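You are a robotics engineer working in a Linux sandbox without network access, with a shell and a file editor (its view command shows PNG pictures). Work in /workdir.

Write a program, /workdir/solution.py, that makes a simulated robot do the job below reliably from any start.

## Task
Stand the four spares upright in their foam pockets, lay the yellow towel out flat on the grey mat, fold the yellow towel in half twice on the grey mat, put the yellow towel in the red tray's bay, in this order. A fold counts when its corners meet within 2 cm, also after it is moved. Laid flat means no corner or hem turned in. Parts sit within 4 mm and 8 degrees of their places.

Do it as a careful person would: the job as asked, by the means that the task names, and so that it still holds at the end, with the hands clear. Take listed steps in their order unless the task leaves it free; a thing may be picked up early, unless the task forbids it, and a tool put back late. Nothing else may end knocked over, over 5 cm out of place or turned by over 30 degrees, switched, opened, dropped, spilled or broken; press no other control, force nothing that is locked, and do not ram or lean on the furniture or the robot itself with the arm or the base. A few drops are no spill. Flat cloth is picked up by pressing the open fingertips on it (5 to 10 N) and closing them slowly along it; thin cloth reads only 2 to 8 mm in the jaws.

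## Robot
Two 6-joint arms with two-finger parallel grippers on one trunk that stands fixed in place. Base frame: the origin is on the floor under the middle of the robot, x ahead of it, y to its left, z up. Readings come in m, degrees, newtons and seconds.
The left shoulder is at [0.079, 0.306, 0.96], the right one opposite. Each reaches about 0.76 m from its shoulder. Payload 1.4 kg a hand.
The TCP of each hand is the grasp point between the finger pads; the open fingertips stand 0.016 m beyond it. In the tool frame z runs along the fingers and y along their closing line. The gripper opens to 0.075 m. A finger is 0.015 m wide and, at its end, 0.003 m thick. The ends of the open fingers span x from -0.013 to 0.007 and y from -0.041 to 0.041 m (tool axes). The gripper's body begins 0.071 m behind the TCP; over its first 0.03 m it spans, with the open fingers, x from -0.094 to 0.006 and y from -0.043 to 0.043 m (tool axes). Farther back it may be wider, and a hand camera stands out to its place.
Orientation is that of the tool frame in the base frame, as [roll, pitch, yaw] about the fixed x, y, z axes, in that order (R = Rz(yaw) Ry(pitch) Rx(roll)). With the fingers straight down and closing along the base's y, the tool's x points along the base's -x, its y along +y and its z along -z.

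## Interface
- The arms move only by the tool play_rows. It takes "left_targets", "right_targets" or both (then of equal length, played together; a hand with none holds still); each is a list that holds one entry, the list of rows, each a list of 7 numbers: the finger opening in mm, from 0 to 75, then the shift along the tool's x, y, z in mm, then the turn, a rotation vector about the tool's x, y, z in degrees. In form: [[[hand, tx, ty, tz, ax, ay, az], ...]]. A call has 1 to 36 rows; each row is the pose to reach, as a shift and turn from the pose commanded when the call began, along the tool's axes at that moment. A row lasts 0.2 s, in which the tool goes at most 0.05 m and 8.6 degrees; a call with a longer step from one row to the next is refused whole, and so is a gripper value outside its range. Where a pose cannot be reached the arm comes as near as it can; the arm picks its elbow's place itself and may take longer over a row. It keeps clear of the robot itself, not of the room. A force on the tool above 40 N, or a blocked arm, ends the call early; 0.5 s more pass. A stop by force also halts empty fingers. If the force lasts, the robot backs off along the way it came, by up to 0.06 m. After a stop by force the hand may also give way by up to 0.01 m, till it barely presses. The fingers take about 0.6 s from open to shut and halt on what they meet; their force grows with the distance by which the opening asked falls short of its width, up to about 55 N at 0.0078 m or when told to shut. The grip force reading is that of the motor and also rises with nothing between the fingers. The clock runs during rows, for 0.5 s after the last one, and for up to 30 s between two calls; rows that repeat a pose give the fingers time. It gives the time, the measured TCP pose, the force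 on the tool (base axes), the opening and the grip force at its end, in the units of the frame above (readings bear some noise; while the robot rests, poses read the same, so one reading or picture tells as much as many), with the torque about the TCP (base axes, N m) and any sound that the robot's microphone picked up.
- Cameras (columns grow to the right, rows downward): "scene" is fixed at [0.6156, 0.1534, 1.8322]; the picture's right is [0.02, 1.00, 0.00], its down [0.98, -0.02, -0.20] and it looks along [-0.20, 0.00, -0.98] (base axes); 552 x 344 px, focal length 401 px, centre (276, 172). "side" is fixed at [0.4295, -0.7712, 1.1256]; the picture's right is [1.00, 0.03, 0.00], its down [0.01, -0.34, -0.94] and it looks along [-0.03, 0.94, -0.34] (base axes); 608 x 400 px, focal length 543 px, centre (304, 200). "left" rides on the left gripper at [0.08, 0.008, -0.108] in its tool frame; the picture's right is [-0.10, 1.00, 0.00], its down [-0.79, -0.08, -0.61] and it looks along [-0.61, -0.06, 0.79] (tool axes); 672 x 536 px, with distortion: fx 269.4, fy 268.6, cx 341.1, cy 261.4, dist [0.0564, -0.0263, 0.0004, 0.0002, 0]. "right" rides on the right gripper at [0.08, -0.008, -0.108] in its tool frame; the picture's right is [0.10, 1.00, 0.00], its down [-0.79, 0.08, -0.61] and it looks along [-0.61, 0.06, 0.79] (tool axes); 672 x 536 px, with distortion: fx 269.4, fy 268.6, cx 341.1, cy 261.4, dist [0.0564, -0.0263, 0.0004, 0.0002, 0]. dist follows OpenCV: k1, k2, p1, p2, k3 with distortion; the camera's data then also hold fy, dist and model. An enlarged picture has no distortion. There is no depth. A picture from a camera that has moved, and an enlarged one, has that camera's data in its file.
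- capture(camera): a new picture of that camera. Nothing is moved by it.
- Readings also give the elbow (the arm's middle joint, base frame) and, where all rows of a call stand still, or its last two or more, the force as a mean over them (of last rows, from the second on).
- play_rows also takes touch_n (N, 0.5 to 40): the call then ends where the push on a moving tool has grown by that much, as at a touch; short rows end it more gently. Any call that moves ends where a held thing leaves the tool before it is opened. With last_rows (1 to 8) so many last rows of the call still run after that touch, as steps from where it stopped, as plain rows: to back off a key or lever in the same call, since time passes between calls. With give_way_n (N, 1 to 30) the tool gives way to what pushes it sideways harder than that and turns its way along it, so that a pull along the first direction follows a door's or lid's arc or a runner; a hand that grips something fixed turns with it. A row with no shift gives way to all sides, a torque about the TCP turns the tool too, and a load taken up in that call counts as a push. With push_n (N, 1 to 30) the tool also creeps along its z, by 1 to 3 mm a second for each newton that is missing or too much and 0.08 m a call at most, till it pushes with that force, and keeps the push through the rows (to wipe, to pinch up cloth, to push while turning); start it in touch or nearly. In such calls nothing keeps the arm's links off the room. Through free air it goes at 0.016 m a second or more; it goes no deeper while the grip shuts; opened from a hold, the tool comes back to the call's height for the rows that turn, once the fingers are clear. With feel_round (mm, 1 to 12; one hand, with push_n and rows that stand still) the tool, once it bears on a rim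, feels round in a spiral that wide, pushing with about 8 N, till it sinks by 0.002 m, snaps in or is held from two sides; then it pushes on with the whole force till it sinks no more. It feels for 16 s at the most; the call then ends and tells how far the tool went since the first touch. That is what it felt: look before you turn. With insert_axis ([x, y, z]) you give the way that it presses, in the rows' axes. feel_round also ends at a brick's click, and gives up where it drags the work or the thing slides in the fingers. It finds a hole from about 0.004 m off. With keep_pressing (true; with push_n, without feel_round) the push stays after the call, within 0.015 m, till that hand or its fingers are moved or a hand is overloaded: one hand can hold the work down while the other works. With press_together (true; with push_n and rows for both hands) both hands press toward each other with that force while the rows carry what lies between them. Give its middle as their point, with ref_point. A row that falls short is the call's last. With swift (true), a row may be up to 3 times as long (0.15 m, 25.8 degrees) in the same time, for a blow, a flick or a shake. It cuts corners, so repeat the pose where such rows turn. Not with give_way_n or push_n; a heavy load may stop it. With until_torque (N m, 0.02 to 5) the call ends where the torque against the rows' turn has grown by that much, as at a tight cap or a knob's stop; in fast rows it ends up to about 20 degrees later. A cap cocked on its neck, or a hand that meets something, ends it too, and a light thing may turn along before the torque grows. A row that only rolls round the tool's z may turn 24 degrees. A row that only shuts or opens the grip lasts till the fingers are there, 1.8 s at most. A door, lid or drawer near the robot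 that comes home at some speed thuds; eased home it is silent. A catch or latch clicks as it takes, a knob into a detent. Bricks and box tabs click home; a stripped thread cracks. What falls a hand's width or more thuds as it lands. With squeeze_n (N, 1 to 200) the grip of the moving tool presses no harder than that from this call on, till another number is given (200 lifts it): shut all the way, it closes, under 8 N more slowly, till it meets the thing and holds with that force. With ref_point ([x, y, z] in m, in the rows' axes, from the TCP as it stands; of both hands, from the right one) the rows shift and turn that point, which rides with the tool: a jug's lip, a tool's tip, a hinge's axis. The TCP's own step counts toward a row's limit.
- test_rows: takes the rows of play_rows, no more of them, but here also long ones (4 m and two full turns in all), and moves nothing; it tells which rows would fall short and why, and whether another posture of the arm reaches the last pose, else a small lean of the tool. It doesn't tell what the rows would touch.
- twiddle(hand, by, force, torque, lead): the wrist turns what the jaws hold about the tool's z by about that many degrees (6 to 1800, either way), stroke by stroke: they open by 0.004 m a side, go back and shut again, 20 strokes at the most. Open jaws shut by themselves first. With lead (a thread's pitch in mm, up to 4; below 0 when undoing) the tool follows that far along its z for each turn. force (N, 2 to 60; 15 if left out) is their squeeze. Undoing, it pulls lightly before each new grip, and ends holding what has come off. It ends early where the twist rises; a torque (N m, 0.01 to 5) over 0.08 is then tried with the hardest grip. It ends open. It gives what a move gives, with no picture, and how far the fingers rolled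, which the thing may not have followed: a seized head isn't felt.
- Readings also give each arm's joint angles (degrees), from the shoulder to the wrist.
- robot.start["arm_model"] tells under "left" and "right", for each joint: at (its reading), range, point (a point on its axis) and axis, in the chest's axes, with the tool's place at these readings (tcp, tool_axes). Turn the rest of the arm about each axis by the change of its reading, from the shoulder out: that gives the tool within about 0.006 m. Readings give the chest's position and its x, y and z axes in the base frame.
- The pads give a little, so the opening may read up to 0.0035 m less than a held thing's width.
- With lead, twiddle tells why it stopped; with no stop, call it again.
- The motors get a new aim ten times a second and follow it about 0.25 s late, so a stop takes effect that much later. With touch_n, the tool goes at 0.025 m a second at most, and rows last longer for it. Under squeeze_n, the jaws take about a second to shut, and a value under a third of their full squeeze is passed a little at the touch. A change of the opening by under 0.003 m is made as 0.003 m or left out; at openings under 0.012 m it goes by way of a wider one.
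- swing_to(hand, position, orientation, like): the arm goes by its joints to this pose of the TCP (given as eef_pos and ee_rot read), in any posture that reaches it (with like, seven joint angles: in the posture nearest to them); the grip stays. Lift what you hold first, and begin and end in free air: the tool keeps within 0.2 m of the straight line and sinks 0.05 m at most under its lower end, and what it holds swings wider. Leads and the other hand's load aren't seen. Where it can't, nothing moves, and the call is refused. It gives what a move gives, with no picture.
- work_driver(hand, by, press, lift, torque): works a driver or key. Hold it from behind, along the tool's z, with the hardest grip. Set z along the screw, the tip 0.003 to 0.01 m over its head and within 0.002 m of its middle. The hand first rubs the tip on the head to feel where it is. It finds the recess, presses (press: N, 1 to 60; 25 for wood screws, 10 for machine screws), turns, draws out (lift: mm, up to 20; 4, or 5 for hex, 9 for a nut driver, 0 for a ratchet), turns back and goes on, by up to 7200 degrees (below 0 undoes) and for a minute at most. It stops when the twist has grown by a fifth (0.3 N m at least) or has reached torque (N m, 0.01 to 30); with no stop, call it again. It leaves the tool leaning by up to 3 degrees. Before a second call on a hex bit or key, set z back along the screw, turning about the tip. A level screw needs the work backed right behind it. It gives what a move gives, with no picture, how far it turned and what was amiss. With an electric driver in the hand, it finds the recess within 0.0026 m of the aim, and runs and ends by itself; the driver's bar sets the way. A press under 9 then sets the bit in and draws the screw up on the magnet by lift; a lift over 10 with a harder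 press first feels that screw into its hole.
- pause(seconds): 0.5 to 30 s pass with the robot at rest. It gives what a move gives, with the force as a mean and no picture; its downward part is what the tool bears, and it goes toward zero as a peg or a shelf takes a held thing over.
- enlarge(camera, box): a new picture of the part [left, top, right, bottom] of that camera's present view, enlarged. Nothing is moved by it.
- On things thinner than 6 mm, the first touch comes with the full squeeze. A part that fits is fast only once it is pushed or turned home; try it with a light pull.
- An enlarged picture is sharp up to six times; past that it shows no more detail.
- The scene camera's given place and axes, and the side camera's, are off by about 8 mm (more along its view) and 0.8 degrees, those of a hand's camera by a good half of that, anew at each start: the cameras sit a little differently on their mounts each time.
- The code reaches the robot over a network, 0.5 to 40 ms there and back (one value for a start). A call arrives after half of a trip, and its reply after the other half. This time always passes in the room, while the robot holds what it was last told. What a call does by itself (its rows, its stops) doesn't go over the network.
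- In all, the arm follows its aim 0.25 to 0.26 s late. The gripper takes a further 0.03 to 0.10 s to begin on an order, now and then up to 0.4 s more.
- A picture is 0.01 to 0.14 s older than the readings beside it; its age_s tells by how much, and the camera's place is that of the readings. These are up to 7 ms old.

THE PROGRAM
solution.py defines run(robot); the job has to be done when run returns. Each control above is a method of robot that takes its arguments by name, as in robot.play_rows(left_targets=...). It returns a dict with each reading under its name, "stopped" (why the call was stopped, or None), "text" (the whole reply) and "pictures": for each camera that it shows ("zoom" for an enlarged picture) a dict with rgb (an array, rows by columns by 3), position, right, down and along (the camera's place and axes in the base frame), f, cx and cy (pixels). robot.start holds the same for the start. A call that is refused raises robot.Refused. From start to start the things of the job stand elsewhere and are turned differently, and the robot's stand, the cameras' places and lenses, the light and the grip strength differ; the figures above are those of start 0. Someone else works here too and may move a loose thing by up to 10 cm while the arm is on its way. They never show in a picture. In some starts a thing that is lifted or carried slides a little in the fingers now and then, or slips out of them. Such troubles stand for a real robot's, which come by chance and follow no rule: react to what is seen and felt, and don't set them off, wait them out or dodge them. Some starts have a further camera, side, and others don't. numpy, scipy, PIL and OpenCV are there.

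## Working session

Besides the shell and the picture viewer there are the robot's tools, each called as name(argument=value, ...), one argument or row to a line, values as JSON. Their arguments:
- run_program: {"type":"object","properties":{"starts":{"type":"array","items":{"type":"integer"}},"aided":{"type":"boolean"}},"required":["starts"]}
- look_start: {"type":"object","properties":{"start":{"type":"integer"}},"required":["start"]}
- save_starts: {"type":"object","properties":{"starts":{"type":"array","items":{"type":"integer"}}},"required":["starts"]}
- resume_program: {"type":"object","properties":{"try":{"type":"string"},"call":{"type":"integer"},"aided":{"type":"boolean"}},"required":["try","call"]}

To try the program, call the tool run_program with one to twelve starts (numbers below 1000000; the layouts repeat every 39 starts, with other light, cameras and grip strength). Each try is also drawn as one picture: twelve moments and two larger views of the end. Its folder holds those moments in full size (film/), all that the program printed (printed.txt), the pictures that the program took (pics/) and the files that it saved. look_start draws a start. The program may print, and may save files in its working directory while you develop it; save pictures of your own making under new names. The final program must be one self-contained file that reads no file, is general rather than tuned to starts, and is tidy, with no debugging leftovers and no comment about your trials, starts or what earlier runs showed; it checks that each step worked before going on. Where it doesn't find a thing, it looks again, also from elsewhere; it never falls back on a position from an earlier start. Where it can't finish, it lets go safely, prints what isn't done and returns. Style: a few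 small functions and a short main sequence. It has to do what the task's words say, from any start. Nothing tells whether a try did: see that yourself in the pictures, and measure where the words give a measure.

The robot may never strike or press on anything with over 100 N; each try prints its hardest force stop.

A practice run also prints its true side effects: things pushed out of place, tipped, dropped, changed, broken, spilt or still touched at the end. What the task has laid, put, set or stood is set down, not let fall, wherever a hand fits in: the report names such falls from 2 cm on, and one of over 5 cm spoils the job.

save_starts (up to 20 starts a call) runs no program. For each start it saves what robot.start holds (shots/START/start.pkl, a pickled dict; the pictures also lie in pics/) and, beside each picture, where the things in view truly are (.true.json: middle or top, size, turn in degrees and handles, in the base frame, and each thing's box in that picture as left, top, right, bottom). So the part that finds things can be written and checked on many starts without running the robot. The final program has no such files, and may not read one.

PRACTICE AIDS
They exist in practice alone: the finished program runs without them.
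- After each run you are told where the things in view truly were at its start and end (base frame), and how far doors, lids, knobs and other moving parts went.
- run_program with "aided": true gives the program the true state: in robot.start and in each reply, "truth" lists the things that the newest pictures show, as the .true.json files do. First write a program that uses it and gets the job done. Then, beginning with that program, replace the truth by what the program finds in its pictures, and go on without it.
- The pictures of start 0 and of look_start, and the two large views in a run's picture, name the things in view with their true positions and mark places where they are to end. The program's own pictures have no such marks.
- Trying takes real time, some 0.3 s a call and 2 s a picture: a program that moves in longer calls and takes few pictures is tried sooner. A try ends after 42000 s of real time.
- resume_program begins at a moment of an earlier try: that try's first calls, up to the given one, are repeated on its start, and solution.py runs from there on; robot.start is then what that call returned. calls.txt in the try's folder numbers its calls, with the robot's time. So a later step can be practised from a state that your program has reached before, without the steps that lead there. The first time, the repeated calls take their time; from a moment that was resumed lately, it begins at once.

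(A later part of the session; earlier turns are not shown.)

```bash
cd /workdir; cat src/a_base.py src/b_sight.py src/c_arm.py
```

```text
"""Stands four spares in their foam pockets, then spreads, folds and stows the yellow towel."""
import copy
import functools
import itertools

import cv2
import numpy as np
from scipy import ndimage
from scipy.optimize import lsq_linear
from scipy.spatial.transform import Rotation
import pickle, time  #dbg
LOG = []  #dbg
def note(*words):  #dbg
    if not LOG: LOG.append(open('log.txt', 'a', buffering=1)); np.set_printoptions(precision=4, suppress=True, linewidth=220)  #dbg
    print(*words, file=LOG[0])  #dbg

HANDS = ("left", "right")
SIDE, OTHER = {"left": 1, "right": -1}, {"left": "right", "right": "left"}
X, Y, Z = np.eye(3)

# Sizes in metres.
TABLE, TABLE_SIZE, TABLE_SHIFT = 0.735, (0.58, 1.2), 0.05
MAT_SIZE = (0.45, 0.70)
TRAY_SIZE, TRAY_RIM = (0.36, 0.23), TABLE + 0.030
BAY_SIZE, BAY_SHIFT, BAY_FLOOR = (0.27, 0.224), 0.042, TABLE + 0.004
FOAM_SIZE, FOAM_SHIFT, FOAM_TOP, POCKET_FLOOR = (0.084, 0.224), -0.135, TABLE + 0.020, TABLE + 0.006
BOARD_SIZE, BOARD_TOP = (0.32, 0.13), TABLE + 0.009
DECK_SIZE, DECK_TOP, TRAVEL = (0.35, 0.88), 0.865, 0.91
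FINGERTIP = 0.016


class Trouble(Exception):
    """A step could not be done."""


# ---------------------------------------------------------------- geometry

def norm(v):
    return float(np.linalg.norm(v))


def first(items):
    return items[0]


def unit(v):
    return np.asarray(v, float) / max(norm(v), 1e-9)


def turn(vector):
    return cv2.Rodrigues(np.asarray(vector, float))[0]


def angle_of(R):
    return Rotation.from_matrix(R).as_rotvec()


def aligned(a, b):
    """The least turn that brings direction a to direction b."""
    return turn(unit(np.cross(a, b)) * np.arctan2(norm(np.cross(a, b)), a @ b))


def heading(yaw):
    return np.array([np.cos(yaw), np.sin(yaw), 0.0])


def bearing(v):
    return float(np.arctan2(v[1], v[0]))


def at_height(p, z):
    return np.array([p[0], p[1], z], float)


def tilt(axis):
    return float(np.arccos(np.clip(axis[2], -1, 1)))


def compose(a, b):
    """Pose b, which is given in the frame of pose a, in the base frame."""
    return a[0] + a[1] @ b[0], a[1] @ b[1]


def inverse(pose):
    return -pose[1].T @ pose[0], pose[1].T


def placed(pose, points):
    return pose[0] + points @ pose[1].T


def raised(pose, height):
    return pose[0] + height * Z, pose[1]


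def shifted(pose, change, pivot):
    """A pose moved by change[:3] and turned about the pivot by change[3:]."""
    Q = turn(change[3:])
    return pivot + change[:3] + Q @ (pose[0] - pivot), Q @ pose[1]


def hand_down(closing, pitch=0.0):
    """The tool with its fingers down and closing along a level line, pitched about that line."""
    y = unit(at_height(closing, 0))
    return turn(-y * pitch) @ np.c_[np.cross(y, -Z), y, -Z]


class Rect:
    """A level rectangle; its first axis points along yaw."""

    def __init__(self, centre, yaw, size):
        self.centre, self.yaw, self.size = np.array(centre, float), yaw, np.array(size, float)
        self.axes = turn(Z * yaw)
        self.pose = self.centre, self.axes

    def point(self, a, b, up=0.0):
        return self.centre + self.axes @ [a, b, up]

    def local(self, points):
        return (np.asarray(points) - self.centre) @ self.axes

    def outside(self, points):
        """How far points lie beyond the outline; negative inside."""
        return (np.abs(self.local(points)[..., :2]) - self.size / 2).max(-1)

    def corners(self):
        return np.array([self.point(*self.size * signs / 2) for signs in ((-1, -1), (1, -1), (1, 1), (-1, 1))])


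# ---------------------------------------------------------------- pictures

GREY, DARK, WHITE, WOOD, RED, PALE, YELLOW, AMBER, GREEN, NAVY, BLUE, UNSEEN = (1 << i for i in range(12))
DULL, ANY = GREY | DARK | WHITE, UNSEEN - 1


class View:
    """A picture with its camera, and a colour class for each pixel."""

    def __init__(self, picture, pose=None):
        self.picture, self.rgb = picture, picture["rgb"].astype(np.float32)
        self.pose = pose or self.stated_pose(picture)
        self.focal = np.array([picture["f"], picture.get("fy", picture["f"])])
        self.middle = np.array([picture["cx"], picture["cy"]]) - 0.5
        self.dist = np.array(picture.get("dist", np.zeros(5)), float)
        self.limit = np.array(self.rgb.shape[1::-1]) - 1

    @staticmethod
    def stated_pose(picture):
        u, _, v = np.linalg.svd(np.c_[picture["right"], picture["down"], picture["along"]])
        return np.array(picture["position"], float), u @ v

    def project(self, points, pose=None):
        eye, R = pose or self.pose
        P = (np.asarray(points, float) - eye) @ R
        flat = np.clip(P[..., :2] / np.maximum(P[..., 2:], 1e-6), -3, 3)
        x, y = flat[..., 0], flat[..., 1]
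        r = np.minimum(x * x + y * y, 2.8)
        k1, k2, p1, p2, _ = self.dist
        g = 1 + k1 * r + k2 * r * r
        bent = [x * g + 2 * p1 * x * y + p2 * (r + 2 * x * x), y * g + p1 * (r + 2 * y * y) + 2 * p2 * x * y]
        return np.stack(bent, -1) * self.focal + self.middle

    def rays(self, pixels):
        K = np.array([[self.focal[0], 0, self.middle[0]], [0, self.focal[1], self.middle[1]], [0, 0, 1]])
        flat = cv2.undistortPoints(np.asarray(pixels, float).reshape(-1, 1, 2), K, self.dist).reshape(-1, 2)
        return np.c_[flat, np.ones(len(flat))] @ self.pose[1].T

    def on_level(self, pixels, z):
        rays = self.rays(pixels)
        return self.pose[0] + rays * ((z - self.pose[0][2]) / rays[:, 2])[:, None]

    def holds(self, pixels, margin=0):
        return ((pixels >= margin) & (pixels <= self.limit - margin)).all(-1)

    def sample(self, image, pixels):
        at = np.asarray(pixels, np.float32)
        grid = at.reshape(-1, at.shape[-2], 2)
        values = cv2.remap(image, grid[..., 0], grid[..., 1], cv2.INTER_LINEAR, borderMode=cv2.BORDER_REPLICATE)
        return values.reshape(at.shape[:-1] + image.shape[2:])

    def classes_at(self, pixels):
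        i = np.clip(np.rint(pixels), 0, self.limit).astype(int)
        return np.where(self.holds(pixels), self.classes[i[..., 1], i[..., 0]], UNSEEN)

    def tones(self):
        light = np.log(cv2.GaussianBlur(self.rgb, (0, 0), 0.8) + 4)
        return np.dstack([light[..., 0] - light[..., 1], light[..., 2] - light[..., 1], light[..., 1]])

    def find_grey(self, centre, size):
        """The tone of the mat, which is sought in a square round the centre."""
        pixels = self.project(level_grid(centre, (size, size), 0.016).reshape(-1, 3))
        seen = self.sample(self.tones(), pixels)[self.holds(pixels)]
        seen = seen[(np.abs(seen[:, 0] + 0.06) < 0.15) & (seen[:, 1] > -0.08) & (seen[:, 1] < 0.4)]
        if len(seen) < 10:
            raise Trouble("the mat is not in view")
        return np.median(seen[seen[:, 2] > np.percentile(seen[:, 2], 90) - 0.45], 0)

    def classify(self, grey):
        """Sorts the pixels by their colour relative to that of the mat."""
        self.grey, self.tone = grey, self.tones() - np.float32(grey)
        red, blue, bright = self.tone.transpose(2, 0, 1)
        rules = {RED: (red > 0.5) & (blue > -0.5) & (bright + red > -1.2), YELLOW: (blue < -0.6) & (red > 0.05),
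                 AMBER: (blue < -0.47) & (red > 0.25), GREEN: (red < -0.45) & (blue < -0.25),
                 BLUE: (blue > 0.3) & (blue + 0.55 * red > 0.21) | (blue > 0.42),
                 NAVY: (blue > 0.18) & (red < -0.13), DARK: bright < -0.8, PALE: (red < -0.06) & (blue < -0.05),
                 WOOD: (blue < -0.19) & (red > 0.04), WHITE: (blue < 0.25 * (bright - 0.3).clip(-0.2)) & (red < 0.14)}
        self.classes = np.select(list(rules.values()), list(rules), GREY).astype(np.int16)
        return self

    def edge_offsets(self, pixels, normals, inner, outer, reach):
        """How far along each normal the picture changes from the inner colours to the outer ones.

        Where these are the same, it has to get brighter."""
        steps = np.arange(-reach - 4, reach + 5)
        probes = pixels[:, None] + steps[None, :, None] * normals[:, None]
        classes, colours = self.classes_at(probes), self.sample(self.rgb, probes)
        before, after = classes & inner[:, None] > 0, classes & outer[:, None] > 0
        slope = np.zeros(classes.shape)
        slope[:, 1:-1] = np.linalg.norm(colours[:, 2:] - colours[:, :-2], axis=2)
        score = slope / (1 + (steps / (0.7 * reach + 1)) ** 2)
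        score[:, 4:-4] *= before[:, 1:-7] & before[:, 2:-6] & after[:, 6:-2] & after[:, 7:-1]
        score[:, 1:-1] *= (inner != outer)[:, None] | (colours[:, 2:, 1] > colours[:, :-2, 1])
        rows, peak = np.arange(len(pixels)), score[:, 4:-4].argmax(1) + 4
        a, b, c = (slope[rows, peak + k] for k in (-1, 0, 1))
        return steps[peak] + np.clip(0.5 * (a - c) / np.minimum(a - 2 * b + c, -1e-3), -1, 1), score[rows, peak] > 3


def level_grid(centre, size, step):
    a, b = (np.arange(-s / 2, s / 2 + 1e-6, step) for s in size)
    return centre + np.stack(np.meshgrid(a, b, [0], indexing="ij"), -1)[:, :, 0]


def outline(rect, inner, outer, eye=None, heights=(TABLE,) * 4, step=0.008):
    """Edge samples of a rectangle: rows of point, step to the next, inner and outer colours.

    With an eye, the sides that face it are taken at these heights."""
    rows, corners = [], rect.corners()
    for a, b, height in zip(corners, np.roll(corners, -1, 0), heights):
        points = np.linspace(a, b, round(norm(b - a) / step + 0.1))[1:-1]
        if eye is not None and (eye - a) @ np.cross(b - a, Z) > 0:
            points[:, 2] = height
        rows.append(np.c_[points, np.tile([*(points[1] - points[0]), inner, outer], (len(points), 1))])
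    return np.vstack(rows)


def tray_edges(tray, eye, step=0.008):
    foam = Rect(at_height(tray.point(FOAM_SHIFT, 0), FOAM_TOP), tray.yaw, FOAM_SIZE)
    return np.vstack([outline(tray, RED, DULL | WOOD, eye, step=step),
                      outline(foam, DULL, RED, eye, (TRAY_RIM, BAY_FLOOR, TRAY_RIM, TRAY_RIM), step)])


def fit_edges(view, model, prior, reaches):
    """Finds the parameters with which model(parameters), a camera pose and edge samples, fits the view.

    Returns them with their covariance and the indices of the samples that agree."""
    x, stiffness = np.zeros(len(prior)), np.linalg.inv(prior)
    for reach in reaches:
        pose, edges = model(x)
        pixels = view.project(edges[:, :3], pose)
        along = view.project(edges[:, :3] + 0.1 * edges[:, 3:6], pose) - pixels
        normals = along[:, ::-1] * [-1, 1] / np.linalg.norm(along, axis=1, keepdims=True).clip(1e-9)
        offsets, found = view.edge_offsets(pixels, normals, *edges[:, 6:].T.astype(int), reach)
        nudged = (model(x + d) for d in np.eye(len(x)) * 1e-6)
        moves = [((view.project(e[:, :3], p) - pixels) * normals).sum(1) / 1e-6 for p, e in nudged]
        misfit, J, step = -offsets[found], np.transpose(moves)[found], np.zeros(len(x))
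        for share in (0.5, 0.35, 0.25, 0.18, 0.18):
            error, scale = misfit + J @ step, max(0.6, reach * share)
            weight = 1 / (2 * scale * (1 + (error / scale) ** 2)) ** 2
            H = J.T @ (J * weight[:, None]) + stiffness
            step -= np.linalg.solve(H, J.T @ (weight * error) + stiffness @ (x + step))
        x = x + step
    return x, np.linalg.inv(H), np.flatnonzero(found)[np.abs(misfit + J @ step) < 0.4 * reach]


def spread(*sigmas):
    return np.diag(np.hstack(sigmas).astype(float) ** 2)


def find_rect(view, size, z, own, around):
    """The rectangle of this size, in front of the robot, that best holds its own colours within the others."""
    step, rim = 0.005, 7
    centre = np.array([0.45, 0.1, z])
    cells = np.rint(np.array(size) / step).astype(int)
    best = -np.inf, None
    for yaw in np.radians(np.arange(-87, 91, 3)):
        grid = centre + level_grid(np.zeros(3), (1.4, 1.4), step) @ turn(Z * yaw).T
        classes = view.classes_at(view.project(grid))
        score = ((classes & own > 0).astype(np.float32) - (classes & around > 0)) * (grid[..., 0] > 0.17)
        inside, ringed = (cv2.boxFilter(score, -1, tuple((cells + k)[::-1].tolist()), normalize=False,
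                                        borderType=cv2.BORDER_CONSTANT) for k in (0, 2 * rim))
        total = inside - (ringed - inside).clip(0) - 0.7 * (ringed - inside).clip(max=0)
        peak = np.unravel_index(total.argmax(), total.shape)
        if total[peak] > best[0]:
            best = total[peak], Rect(grid[peak], yaw, size)
    return best[1]


class Bench:
    """Where the mat, the tray and the board lie, and where the scene camera truly is."""

    def __init__(self, picture):
        view = View(picture)
        view.classify(view.find_grey([0.45, 0.1, TABLE], 0.5))
        self.mat = find_rect(view, MAT_SIZE, TABLE, GREY, WOOD)
        self.grey = view.classify(view.find_grey(self.mat.centre, 0.42)).grey
        self.eye = view.pose
        self.find_loose(view)
        self.refine(view, camera=1.0)

    def follow(self, view):
        """Finds the tray and the board anew if a scene view no longer shows them where they were."""
        strange = [np.mean(view.classes_at(view.project(placed(rect.pose, level_grid(0 * Z, rect.size, 0.01))))
                           & (WOOD | GREY) > 0) for rect in (self.bay, self.board)]
        if strange[0] > 0.1 or strange[1] > 0.15:
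            note("MOVED", strange)  #dbg
            self.find_loose(view)
        self.refine(view, camera=0.01)

    def find_loose(self, view):
        self.tray = find_rect(view, TRAY_SIZE, TRAY_RIM, RED, GREY | WOOD)
        self.board = find_rect(view, BOARD_SIZE, BOARD_TOP, PALE, GREY | WOOD)

    @property
    def foam(self):
        return Rect(at_height(self.tray.point(FOAM_SHIFT, 0), FOAM_TOP), self.tray.yaw, FOAM_SIZE)

    @property
    def bay(self):
        return Rect(at_height(self.tray.point(BAY_SHIFT, 0), BAY_FLOOR), self.tray.yaw, BAY_SIZE)

    def edges(self, eye, rects=None):
        mat, tray, board = rects or (self.mat, self.tray, self.board)
        return np.vstack([outline(mat, DULL, WOOD), outline(board, PALE | WHITE, GREY | DARK | WOOD),
                          tray_edges(tray, eye)])

    def refine(self, view, camera):
        def guess(x):
            rects = [Rect(r.centre + [a, b, 0], r.yaw + c, r.size)
                     for r, (a, b, c) in zip((self.mat, self.tray, self.board), x[6:].reshape(3, 3))]
            return shifted(self.eye, x[:6], self.eye[0]), rects

        def model(x):
            pose, rects = guess(x)
            return pose, self.edges(self.eye[0], rects)

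        prior = spread([0.01 * camera] * 3, [0.014 * camera] * 3, [0.02, 0.02, 0.05] * 3)
        self.eye, (self.mat, self.tray, self.board) = guess(fit_edges(view, model, prior, (12, 8, 5, 3, 3))[0])


# ---------------------------------------------------------------- arms

JOINTS = [0, 1, 3, 4, 5, 6]
BACKLASH = np.radians([0.22, 0.0, 0.0, 0.2, 0.0, 0.47])
SLACK = np.radians([0.3, 1.32, 0.95, 0.8, 0.5, 0.5]) + BACKLASH  # how far a joint trails its command
< truncated lines 355-437 >
...self.nearest(goal)
        return norm(p - goal[0]) < 0.002 and norm(angle_of(R @ goal[1].T)) < slant

    def commands(self, path, forces):
        """Poses to command so that the soft joints follow the path and press with these forces."""
        lag = self.stated.solve(self.command, self.q, self.stated.range) - self.q - self.strain - self.sag
        lag = np.clip(lag, -1.6 * SLACK, 1.6 * SLACK)
        low, high, poses = np.minimum(-SLACK, lag), np.maximum(SLACK, lag), []
        for before, q, force in zip([self.q] + path, path, forces):
            lag = np.clip(lag + 12 * (q - before), low, high)
            self.strain = self.true.pose(q)[1][:3].T @ force / STIFFNESS
            told = np.clip(q + lag + self.strain + self.sag, *(self.stated.range + [[0.01], [-0.01]]))
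            poses.append(self.stated.pose(told)[0])
        self.lag, self.play = lag, BACKLASH * np.clip(lag / SLACK, -1, 1)
        return poses

    def row(self, pose, opening):
        (p0, R0), (p, R) = self.command, pose
        shift = R0.T @ (p - p0 - FINGERTIP * (R - R0)[:, 2])
        return np.r_[opening * 1000, shift * 1000, np.degrees(angle_of(R0.T @ R))].tolist()

    def camera(self, picture):
        """The camera's believed pose, and how it depends on the errors."""
        (eye, axes), (p, R) = View.stated_pose(picture), self.reading
        mount = R.T @ (eye - p), R.T @ axes
        mount = shifted(mount, self.error[12:], mount[0])
        (p, R), J = self.true.pose(self.q)
        eye = p + R @ mount[0]
        slopes = np.c_[lever(eye - p) @ J, lever(eye - self.base), np.kron(np.eye(2), R)]
        return (eye, R @ mount[1]), slopes

    def finger_offset(self, pictures):
        """How far from their stated place, in tool axes, the pictures show the ends of the open fingers."""
        view, (p, R) = View(pictures[-1]), self.reading
        light = cv2.GaussianBlur(np.float32([picture["rgb"] for picture in pictures]).max((0, 3)), (0, 0), 0.5)
        ends = np.array([p + R @ [0.007, side * (self.width / 2 + 0.0015), 0] for side in (-1, 1)])
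        patch, found = np.stack(np.meshgrid(np.arange(-30, 30, 0.25), np.arange(-26, 36, 0.25)), -1), []
        for pixel in view.project(ends):
            values = view.sample(light, pixel + patch)
            blobs = ndimage.label(values < np.percentile(values, [4, 50]).mean())[0]
            rows, columns = np.nonzero(blobs == np.bincount(blobs[-1], blobs[-1] > 0).argmax())
            found.append(pixel + [patch[0, columns[rows < rows.min() + 6], 0].mean(), patch[rows.min(), 0, 1]])
        a, b = view.rays(found)
        depths = np.linalg.lstsq(np.c_[-a, b], ends[1] - ends[0], rcond=None)[0]
        return R.T @ (view.pose[0] + np.c_[a, b] @ depths / 2 - ends.mean(0))

    def learn_fingers(self, offset):
        slopes = np.c_[np.zeros((3, 12)), -lever(np.array([-0.075, 0, 0.124]))[:3]]
        left_over = spread([0.0006] * 3)
        self.learn(slopes, slopes @ self.doubt @ slopes.T + left_over, offset - slopes @ self.error, left_over)

    def learn(self, slopes, prior, change, left_over):
        """Kalman update from a fit that began with this prior and ended at change with left_over doubt."""
        gain = self.doubt @ slopes.T @ np.linalg.inv(prior)
        self.error = self.error + gain @ change
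        self.doubt = self.doubt - gain @ (prior - left_over) @ gain.T
        self.true = Chain(self.start, self.hand, self.error[:12])
        self.pose = self.true.pose(self.q)[0]


def lever(arm):
    """How a small shift and turn about a pivot move a point at this distance from it."""
    return np.block([[np.eye(3), np.cross(np.eye(3), arm).T], [np.zeros((3, 3)), np.eye(3)]])


def between(a, b, share):
    return a[0] + (b[0] - a[0]) * share, a[1] @ turn(angle_of(a[1].T @ b[1]) * share)


def around(base, a, b, share):
    """A point on the way from a to b, which is straight except where it would pass close to the base."""
    p = a + (b - a) * share
    out, least = at_height(p - base, 0), min(0.22, norm((a - base)[:2]), norm((b - base)[:2]))
    return p + unit(out) * max(0.0, least - norm(out))


def rows_needed(a, b):
    return max(norm(b[0] - a[0]) / 0.046, norm(angle_of(a[1].T @ b[1])) / 0.146)


class Rig:
    """The robot: moves both arms in the frame of the bench, and takes located pictures."""

    def __init__(self, robot):
        self.robot, self.t = robot, 0.0
        self.arm = {hand: Arm(robot.start, hand) for hand in HANDS}
        self.scene = robot.start["pictures"]["scene"]
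        self.bench, self.terrain, self.spares, self.missed = None, None, make_spares(), []

    def call(self, control, **arguments):
        reply = getattr(self.robot, control)(**arguments)
        if "left_eef_pos" in reply:
            for arm in self.arm.values():
                arm.read(reply)
                if reply.get("stopped"):
                    arm.command, arm.strain = arm.reading, np.zeros(6)
        self.last = reply  #dbg
        self.t = reply.get("t", self.t)
        if "truth" in reply: self.truth = {**getattr(self, "truth", {}), **{t["name"]: t for t in reply["truth"]}}  #dbg
        return reply

    def play(self, paths, openings=None, forces=None, **options):
        """Follows joint paths of equal length; returns why that was stopped, if it was."""
        count = len(next(iter(paths.values())))
        plans, rows = {}, {hand: [] for hand in paths}
        for hand, path in paths.items():
            arm = self.arm[hand]
            push = np.broadcast_to((forces or {}).get(hand, 0.0), (count, 3))
            plans[hand] = [arm.command] + arm.commands(path, push)
            arm.aim = arm.true.pose(path[-1])[0]
        for i in range(count):
            parts = int(max(rows_needed(*plan[i:i + 2]) for plan in plans.values())) + 1
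            for hand, plan in plans.items():
                opening = openings[hand][i] if openings else self.arm[hand].opening
                rows[hand] += [(between(*plan[i:i + 2], (k + 1) / parts), opening) for k in range(parts)]
        while rows[hand]:
            turned = [max(norm(self.arm[h].row(*rows[h][k])[4:]) for h in rows) for k in range(len(rows[hand]))]
            length = min(36, np.argmax(np.r_[turned, 180] > 165))
            batch, rows = {h: r[:length] for h, r in rows.items()}, {h: r[length:] for h, r in rows.items()}
            targets = {hand + "_targets": [[self.arm[hand].row(*r) for r in batch[hand]]] for hand in batch}
            reply = self.call("play_rows", **targets, **options)
            for hand in batch:
                arm = self.arm[hand]
                arm.command, arm.opening = arm.command if reply["stopped"] else batch[hand][-1][0], batch[hand][-1][1]
                if not reply["stopped"] and any(key.startswith(hand + " hand out of reach") for key in reply):
                    arm.command, arm.strain = arm.stated.pose(arm.q + arm.lag + arm.sag)[0], np.zeros(6)
                    note("SHORT", hand, [v for k, v in reply.items() if "out of reach" in k])  #dbg
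            if reply["stopped"]:
                note("STOP", reply["stopped"][:110])  #dbg
                break
        for hand in paths: a = self.arm[hand]; note(f"   t={reply['t']} {hand} p={a.pose[0]} e={np.round((a.pose[0] - a.aim[0]) * 1000, 1)} r={np.degrees(angle_of(a.pose[1] @ a.aim[1].T)).round(1)} tilt={np.degrees(tilt(-a.pose[1][:, 2])):.0f} F={a.force} w={a.width} g={a.squeeze} dq={np.degrees(a.q - paths[hand][-1]).round(1)}")  #dbg
        return reply["stopped"]

    def move(self, ways, step=0.04, swing=False, opening=None, **options):
        """Takes each hand through its poses: along straight lines, or round its base with swing."""
        ways = {hand: way if isinstance(way, list) else [way] for hand, way in ways.items()}
        paths = {hand: [self.arm[hand].q] for hand in ways}
        legs = list(zip(*ways.values()))
        for goals in legs:
            ends = {}
            for hand, goal in zip(ways, goals):
                chain = self.arm[hand].true
                ends[hand] = [(q, chain.pose(q)[0]) for q in (paths[hand][-1], chain.solve(goal))]
            length = max(max(norm(b[0] - a[0]) / step, np.abs(q1 - q0).max() / 0.14)
                         for (q0, a), (q1, b) in ends.values())
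            shares = np.linspace(0, 1, int(length) + 2)[1:]
            if goals is legs[-1] and length * step > 0.012:
                shares = np.r_[shares[:-1], 1 - shares[0] * np.array([0.4, 0.12, 0])]
            for hand, ((q0, a), (q1, b)) in ends.items():
                chain = self.arm[hand].true
                for share in shares:
                    q, p = q0 + (q1 - q0) * share, a[0] + (b[0] - a[0]) * share
                    if swing:
                        p = around(self.arm[hand].base, a[0], b[0], share)
                    paths[hand].append(chain.solve((p, chain.pose(q)[0][1]), q, chain.safe))
        for hand in ways if opening is not None else ():
            self.arm[hand].opening = opening
        return self.play({hand: path[1:] for hand, path in paths.items()}, **options)

    def travel(self, goals, height=TRAVEL, **options):
        """Goes up to a safe height, across, and down to the goals."""
        ways = {}
        for hand, (p, R) in goals.items():
            here, turned = self.arm[hand].pose
            ways[hand] = [(at_height(here, max(here[2], height)), turned), (at_height(p, max(p[2], height)), R), (p, R)]
        legs = [k for k in range(3) if k == 1 or any(
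            norm(way[k][0] - (way[1][0] if k else self.arm[hand].pose[0])) > 0.005 for hand, way in ways.items())]
        return self.move({hand: [way[k] for k in legs] for hand, way in ways.items()}, 0.045, swing=True, **options)

    def settle(self, goals, tolerance=0.0015, tries=2):
        """Repeats the move until the hands have got there."""
        for _ in range(tries):
            off = {hand: goal for hand, goal in goals.items() if norm(self.arm[hand].pose[0] - goal[0]) > tolerance}
            if not off:
                return
            self.move(off)

    def lift(self, hands, height, **options):
        return self.move({h: (self.arm[h].pose[0] + height * Z, self.arm[h].aim[1]) for h in hands}, **options)

    def grip(self, hands, opening, **options):
        targets = {hand + "_targets": [[[opening * 1000] + [0.0] * 6]] for hand in hands}
        self.call("play_rows", **targets, **options)
        for hand in hands:
            self.arm[hand].opening = opening
        note("   grip", self.t, [(self.arm[h].width, self.arm[h].squeeze) for h in hands], self.last["stopped"])  #dbg

    def park(self, hands=HANDS):
        """Swings the hands aside, out of the scene camera's view of the bench."""
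        ways = {}
        for hand in hands:
            out = heading({"left": 1.33, "right": -0.26}[hand])
            goal = at_height(self.arm[hand].base + 0.22 * out, 0.98)
            if norm(self.arm[hand].pose[0] - goal) > 0.02:
                ways[hand] = goal, hand_down(np.cross(Z, out))
        if ways:
            self.travel(ways)

    def look(self, hand):
        """A picture from a hand, located on the bench by its edges; this also corrects the arm's model."""
        arm = self.arm[hand]
        picture = self.call("capture", camera=hand)["pictures"][hand]
        drift = min(1.0, np.abs(arm.q - arm.q_seen).max() / 0.5)
        arm.doubt, arm.q_seen = arm.doubt + drift * spread([0.004] * 6, [0.001] * 3, [0] * 9), arm.q
        pose, slopes = arm.camera(picture)
        prior = slopes @ arm.doubt @ slopes.T + spread([0.0005] * 3, [0.002] * 3)
        view, edges = View(picture, pose), self.bench.edges(pose[0])
        arm.grey = view.classify(view.find_grey(self.bench.mat.centre, 0.42) if arm.grey is None else arm.grey).grey
        reaches = (48, 32, 20, 12, 6, 3) if np.trace(prior[3:, 3:]) > 0.03 ** 2 else (16, 10, 6, 3)
        change, left_over, agreeing = fit_edges(view, lambda x: (shifted(pose, x, pose[0]), edges), prior, reaches)
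        before = arm.pose  #dbg
        if len(agreeing) >= 20:
            arm.learn(slopes, prior, change, left_over)
            view.pose = shifted(pose, change, pose[0])
        note("   look", hand, len(agreeing), "d", ((arm.pose[0] - before[0]) * 1000).round(1), np.degrees(change[3:]).round(1), "sd", (np.sqrt(np.diag(left_over))[:3] * 1000).round(1))  #dbg
        self.keep(picture, view, hand)  #dbg
        return view

    def get_bearings(self):
        """Finds the bench, and from above it where each hand and its fingertips truly are."""
        self.park()
        self.bench = Bench(self.call("capture", camera="scene")["pictures"]["scene"])
        pictures = {hand: [] for hand in HANDS}
        for ahead, aside, up, twist in ((-0.1, 0.16, 0.2, 0.3), (-0.05, 0.15, 0.13, -0.3), (-0.08, 0.15, 0.11, 0.1)):
            middle = self.bench.mat.centre + [ahead, -0.03, up]
            self.move({h: (middle + SIDE[h] * aside * Y, hand_down(heading(np.pi / 2 - SIDE[h] * twist)))
                       for h in HANDS}, 0.045, swing=True, opening=0.075)
            for hand in HANDS:
                pictures[hand].append(self.look(hand).picture)
        for hand, arm in self.arm.items():
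            arm.learn_fingers(arm.finger_offset(pictures[hand]))
            note("FINGERS", hand, (arm.finger_offset(pictures[hand]) * 1000).round(1))  #dbg

    def enlarge(self, camera, view, centre, radius):
        """An enlarged picture of what a camera, located by this view, sees around a point."""
        pixels = view.project(centre + radius * np.r_[view.pose[1].T[:2], -view.pose[1].T[:2]])
        box = np.clip([pixels.min(0), pixels.max(0)], 0, view.limit + 1).round().astype(int)
        if (box[1] - box[0]).min() < 10:
            raise Trouble("a place is out of the camera's view")
        picture = self.call("enlarge", camera=camera, box=box.ravel().tolist())["pictures"]["zoom"]
        pose = view.pose[0], view.pose[1] @ View.stated_pose(view.picture)[1].T @ View.stated_pose(picture)[1]
        closer = View(picture, pose).classify(self.bench.grey if camera == "scene" else view.grey)
        self.keep(picture, closer, "zoom" if camera == "scene" else "near")  #dbg
        return closer

    def overview(self, centre, radius):
        return self.enlarge("scene", View(self.scene, self.bench.eye), centre, radius)

    def keep(self, picture, view, tag):  #dbg
        self.kept = getattr(self, "kept", 0) + 1  #dbg
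        pickle.dump(dict(picture=picture, pose=view.pose, grey=view.grey, spares={s.name: s.pose for s in self.spares}, bench=dict(eye=self.bench.eye, **{n: (r.centre, r.yaw, r.size) for n, r in vars(self.bench).items() if isinstance(r, Rect)}), t=self.t, truth=getattr(self, "truth", None), arms={h: dict(pose=a.pose, reading=a.reading, width=a.width, error=a.error) for h, a in self.arm.items()}), open(f"v{self.kept:03d}_{tag}.pkl", "wb"))  #dbg
        note("   view", self.kept, tag)  #dbg
```

```bash
cd /workdir; sed -n 1,95p src/c_arm.py; cat src/d_room.py src/h_outline.py
```

```text
# ---------------------------------------------------------------- arms

JOINTS = [0, 1, 3, 4, 5, 6]
BACKLASH = np.radians([0.22, 0.0, 0.0, 0.2, 0.0, 0.47])
SLACK = np.radians([0.3, 1.32, 0.95, 0.8, 0.5, 0.5]) + BACKLASH  # how far a joint trails its command
STIFFNESS = np.array([80.0, 80.0, 80.0, 10.0, 10.0, 10.0])       # N m per radian


class Chain:
    """The kinematics of one arm, up to the middle between its fingertips."""

    def __init__(self, start, hand, error=np.zeros(12)):
        model, chest = start["arm_model"][hand], np.array(start["chest position"])
        points, axes = np.array(model["point"])[JOINTS] + chest, np.array(model["axis"])[JOINTS]
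        tool = Rotation.from_matrix(np.transpose(model["tool_axes"])).as_matrix()
        self.home = np.radians(model["at"])[JOINTS] - error[:6]
        self.range = np.radians(model["range"])[JOINTS].T
        self.safe = self.range + np.radians([[1, 1, 20, 1, 1, 1], [-1] * 6])
        self.easy = self.range + np.radians([[4, 4, 30, 4, 4, 4], [-4] * 6])
        self.tip = shifted((model["tcp"] + chest + FINGERTIP * tool[:, 2], tool), error[6:], points[0])
        self.points = np.array([shifted((p, tool), error[6:], points[0])[0] for p in points])
        self.axes = np.array([turn(error[9:]) @ unit(a) for a in axes])

    def pose(self, q):
        """The fingertip pose at these joint angles, and its Jacobian."""
        R, t, points, axes = np.eye(3), np.zeros(3), [], []
        for point, axis, angle in zip(self.points, self.axes, q - self.home):
            points.append(R @ point + t)
            axes.append(R @ axis)
            R = R @ turn(axis * angle)
            t = points[-1] - R @ point
        p = R @ self.tip[0] + t
        return (p, R @ self.tip[1]), np.c_[np.cross(axes, p - points), axes].T

    def solve(self, goal, q=None, limits=None):
        """Joint angles that reach the goal's position and, as nearly as the arm can, its orientation."""
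        low, high = self.easy if limits is None else limits
        q = np.clip(self.guess(goal) if q is None else q, low, high)
        for weights in np.repeat([[1.0, 0.02], [1.0, 0.007]], 3, axis=1):
            for _ in range(30):
                (p, R), J = self.pose(q)
                error = np.r_[weights * np.r_[goal[0] - p, angle_of(goal[1] @ R.T)], np.zeros(6)]
                slopes = np.r_[J * weights[:, None], 0.07 * weights[3] * np.eye(6)]
                step = lsq_linear(slopes, error, (low - q, high - q), "bvls").x
                q = q + step * min(1, 0.3 / (np.abs(step).max() + 1e-9))
                if np.abs(step).max() < 3e-4:
                    break
        return q

    def guess(self, goal):
        q = np.radians([0.0, 45, 80, 50, 90, 0])
        q[0] = bearing(goal[0] - self.points[0]) * self.axes[0, 2]
        (_, R), J = self.pose(q)
        q[5] = angle_of(goal[1] @ R.T) @ J[3:, 5]
        return q


class Arm:
    """One arm: its readings, what it was last told, and what its camera has shown of its errors."""

    def __init__(self, start, hand):
        self.start, self.hand = start, hand
        self.stated = self.true = Chain(start, hand)
        self.base = self.stated.points[0]
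        # Errors of the six joints, of the base's pose and of the camera's mount.
        self.error = np.zeros(18)
        self.doubt = spread([0.015] + [0.035] * 5, [0.015, 0.015, 0.004], [0.004, 0.004, 0.012],
                            [0.005] * 3, [0.006] * 3)
        self.play, self.strain, self.sag = np.zeros(6), np.zeros(6), np.radians([0, -0.22, -0.25, 0, 0, 0])
        self.read(start)
        self.command, self.aim, self.q_seen = self.reading, self.pose, self.q
        self.opening, self.grey = 0.075, None

    def read(self, reply):
        R = Rotation.from_euler("xyz", reply[self.hand + "_ee_rot"], degrees=True).as_matrix()
        self.reading = reply[self.hand + "_eef_pos"] + FINGERTIP * R[:, 2], R
        self.angles = [float(angle) for angle in reply[self.hand + "_joint angles"]]
        self.q = self.stated.solve(self.reading, np.radians(self.angles)[JOINTS], self.stated.range) - self.play
        self.pose = self.true.pose(self.q)[0]
        self.width, self.squeeze = reply[self.hand + "_grip_width"], reply[self.hand + "_gripper_force"]
        self.force = np.array(reply[self.hand + "_force"])

    def nearest(self, goal):
        """The pose that the arm would take for this goal."""
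        return self.true.pose(self.true.solve(goal))[0]

    def reaches(self, goal, slant=0.02):
        p, R = self.nearest(goal)
        return norm(p - goal[0]) < 0.002 and norm(angle_of(R @ goal[1].T)) < slant

    def commands(self, path, forces):
        """Poses to command so that the soft joints follow the path and press with these forces."""
        lag = self.stated.solve(self.command, self.q, self.stated.range) - self.q - self.strain - self.sag


# ---------------------------------------------------------------- room for the hands

@functools.cache
def hand_points(opening):
    """Points on the outside of a hand, in tool axes from the middle between its fingertips."""
    points = [[0.087 + a, b, -0.133 + c] for a, b, c in 0.017 * np.r_[np.eye(3), -np.eye(3)]]
    points += [[x, 0, -0.135] for x in (0.02, 0.045)]
    for up in (0.0, 0.008, 0.016, 0.026, 0.04, 0.056, 0.071):
        back, thick = np.interp(up, [0, 0.04, 0.058, 0.071], [0.009, 0.04, 0.06, 0.094]), 0.003 + 0.54 * up
        for x in np.linspace(0.007, -back, 2 + int(back / 0.012)):
            points += [[x, side * (opening / 2 + t), -up] for side in (-1, 1) for t in (0, thick / 2, thick)]
    points += [[x, y, -0.08] for x in (-0.094, -0.044, 0.006) for y in (-0.043, 0, 0.043)]
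    points += [[-0.044 + 0.035 * a, 0.035 * b, -up] for a, b, _ in map(heading, range(6)) for up in (0.13, 0.19)]
    return np.array(points)


class Terrain:
    """A map of the heights on the bench."""

    STEP, MIDDLE, SIZE = 0.002, np.array([0.5, 0.1, TABLE]), (1.0, 1.6)

    def __init__(self, bench, spares):
        self.grid = level_grid(self.MIDDLE, self.SIZE, self.STEP)
        self.table = Rect(bench.mat.point(TABLE_SHIFT, 0), bench.mat.yaw, TABLE_SIZE)
        walled = np.abs(self.table.local(self.grid)[..., 1]) > TABLE_SIZE[1] / 2 + 0.01
        self.tops = np.where(walled, TABLE + 0.17, TABLE).astype(np.float32)
        for rect in (bench.board, bench.tray, bench.foam, bench.bay, Rect(DECK_TOP * Z, 0, DECK_SIZE)):
            self.cover(rect.corners(), rect.centre[2])
        for spare in spares:
            self.cover(placed(bench.foam.pose, section(spare.size + 0.005) + spare.pocket * Y), POCKET_FLOOR)

    def cells(self, points):
        cells = np.rint((np.asarray(points)[..., :2] - self.grid[0, 0, :2]) / self.STEP).astype(np.int32)
        return np.clip(cells, 0, np.subtract(self.tops.shape, 1), dtype=np.int32)

    def cover(self, points, top):
        cv2.fillConvexPoly(self.tops, cv2.convexHull(self.cells(points)[:, ::-1].copy()), float(top))

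    def heap_up(self, view, colour, height):
        """Adds the heaps of cloth of this colour that a view shows."""
        mask = (view.classes_at(view.project(self.grid + 0.015 * Z)) & colour > 0).astype(np.uint8)
        mask = cv2.morphologyEx(mask, cv2.MORPH_CLOSE, np.ones((5, 5)))
        depth = cv2.distanceTransform(cv2.morphologyEx(mask, cv2.MORPH_OPEN, np.ones((13, 13))), cv2.DIST_L2, 3)
        self.tops = np.maximum(self.tops, TABLE + np.minimum(height, np.sqrt(depth * self.STEP * 2.2 * height)))

    def including(self, spares):
        terrain = copy.copy(self)
        terrain.tops = self.tops.copy()
        for points in (placed(spare.pose, spare.hull) for spare in spares if spare.pose):
            terrain.cover(points, points[:, 2].max())
        return terrain

    def at(self, points):
        cells = self.cells(points)
        return self.tops[cells[..., 0], cells[..., 1]]

    def gaps(self, points, margin=0.0):
        """How high points are above the highest ground within a margin."""
        shifts = margin * np.array([X, Y, -X, -Y]) if margin else [0.0]
        return points[..., 2] - np.max([self.at(points + shift) for shift in shifts], 0)

    def hides(self, points):
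        return self.gaps(points, 0.006) < -0.004


# ---------------------------------------------------------------- the towel's outline

TOWEL_SIZE = (0.275, 0.37)
LAYER = 0.003


class Corner:
    """A point of the outline, the two edges that leave it, and how far it is from a crisp right angle."""

    def __init__(self, point, edges, flaw):
        self.point, self.edges, self.flaw = point, edges, flaw
        self.inward = unit(edges[0] + edges[1])


class Outline:
    """The outline of the towel in a view, as points every 2 mm, anticlockwise."""

    def __init__(self, view, height=TABLE + LAYER):
        mask = cv2.morphologyEx((view.classes == YELLOW).astype(np.uint8), cv2.MORPH_OPEN, np.ones((3, 3)))
        mask = cv2.resize(cv2.GaussianBlur(mask * 255, (0, 0), 0.7), None, fx=3, fy=3)
        contours = cv2.findContours((mask > 128).astype(np.uint8), cv2.RETR_EXTERNAL, cv2.CHAIN_APPROX_NONE)[0]
        if not contours:
            raise Trouble("the towel is not in view")
        pixels = (max(contours, key=cv2.contourArea)[:, 0] - 1) / 3
        ring = ndimage.gaussian_filter1d(view.on_level(pixels, height), 2, axis=0, mode="wrap")
        area = np.cross(ring, np.roll(ring, -1, 0))[:, 2].sum() / 2
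        ring, self.area = ring[::int(np.sign(area))], abs(area)
        way = np.r_[0, np.cumsum(np.linalg.norm(np.diff(ring, axis=0), axis=1))]
        self.points = np.transpose([np.interp(np.arange(0, way[-1], 0.002), way, c) for c in ring.T])
        self.view, self.centre = view, self.points.mean(0)

    def corners(self):
        """The outline's jutting points, the crispest first."""
        def edge(sign):
            near, middle, far = (np.roll(self.points, -sign * k, 0) for k in (3, 11, 20))
            along = (far - near) / np.linalg.norm(far - near, axis=1, keepdims=True).clip(1e-6)
            return along, sum(np.abs(np.cross(along, p - near)[:, 2]) for p in (middle, self.points))

        (ahead, bend_ahead), (behind, bend_behind) = edge(1), edge(-1)
        angle = np.arctan2(np.cross(ahead, behind)[:, 2], (ahead * behind).sum(1)) % (2 * np.pi)
        flaw = np.abs(angle - np.pi / 2) / 0.3 + (bend_ahead + bend_behind) / 0.006
        best = (flaw == ndimage.minimum_filter1d(flaw, 21, mode="wrap")) & (angle < 2.6)
        found = [Corner(self.points[i], (ahead[i], behind[i]), flaw[i]) for i in np.flatnonzero(best)]
        return sorted(found, key=lambda corner: corner.flaw)

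    def bulk(self, point):
        """How much of the ground round a point the towel covers."""
        near = level_grid(point, (0.2, 0.2), 0.005)
        near = near[np.linalg.norm(near - point, axis=2) < 0.1]
        return np.mean(self.view.classes_at(self.view.project(near)) == YELLOW)

    def tip(self, outward):
        return self.points[(self.points @ outward).argmax()]

    def nearest(self, point):
        return self.points[np.linalg.norm(self.points - point, axis=1).argmin()]

    def box(self):
        """The smallest rectangle round the outline, with its first axis nearest to x."""
        centre, size, degrees = cv2.minAreaRect(self.points[:, :2].astype(np.float32) * 1000)
        quarters = round(degrees / 90)
        size = np.roll(size, quarters) / 1000
        return Rect([*np.divide(centre, 1000), self.centre[2]], np.radians(degrees - 90 * quarters), size)

    def exposure(self, corner, edge):
        """How much of the hem that leaves a corner along this edge can be followed in the picture, from 0 to 1."""
        along, aside = np.arange(0.02, 0.2, 0.002), np.arange(-22, 23) * 0.001
        grid = corner.point + along[:, None, None] * edge + aside[None, :, None] * np.cross(Z, edge)
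        tone = self.view.sample(self.view.tone, self.view.project(grid))
        shade = ndimage.gaussian_filter(tone[..., 2] + 0.3 * tone[..., 1], (2.5, 0.5))
        line, step = np.abs(shade - ndimage.median_filter(shade, (1, 13))), np.abs(np.gradient(shade, axis=1))
        total = -300 * np.abs(aside)
        for i, evidence in enumerate(np.minimum(np.maximum(line, 2 * step) / 0.07, 1)):
            total = evidence + (np.maximum(total, ndimage.maximum_filter1d(total, 3) - 0.3) if i % 2 else total)
        return total.max() / len(along)
```

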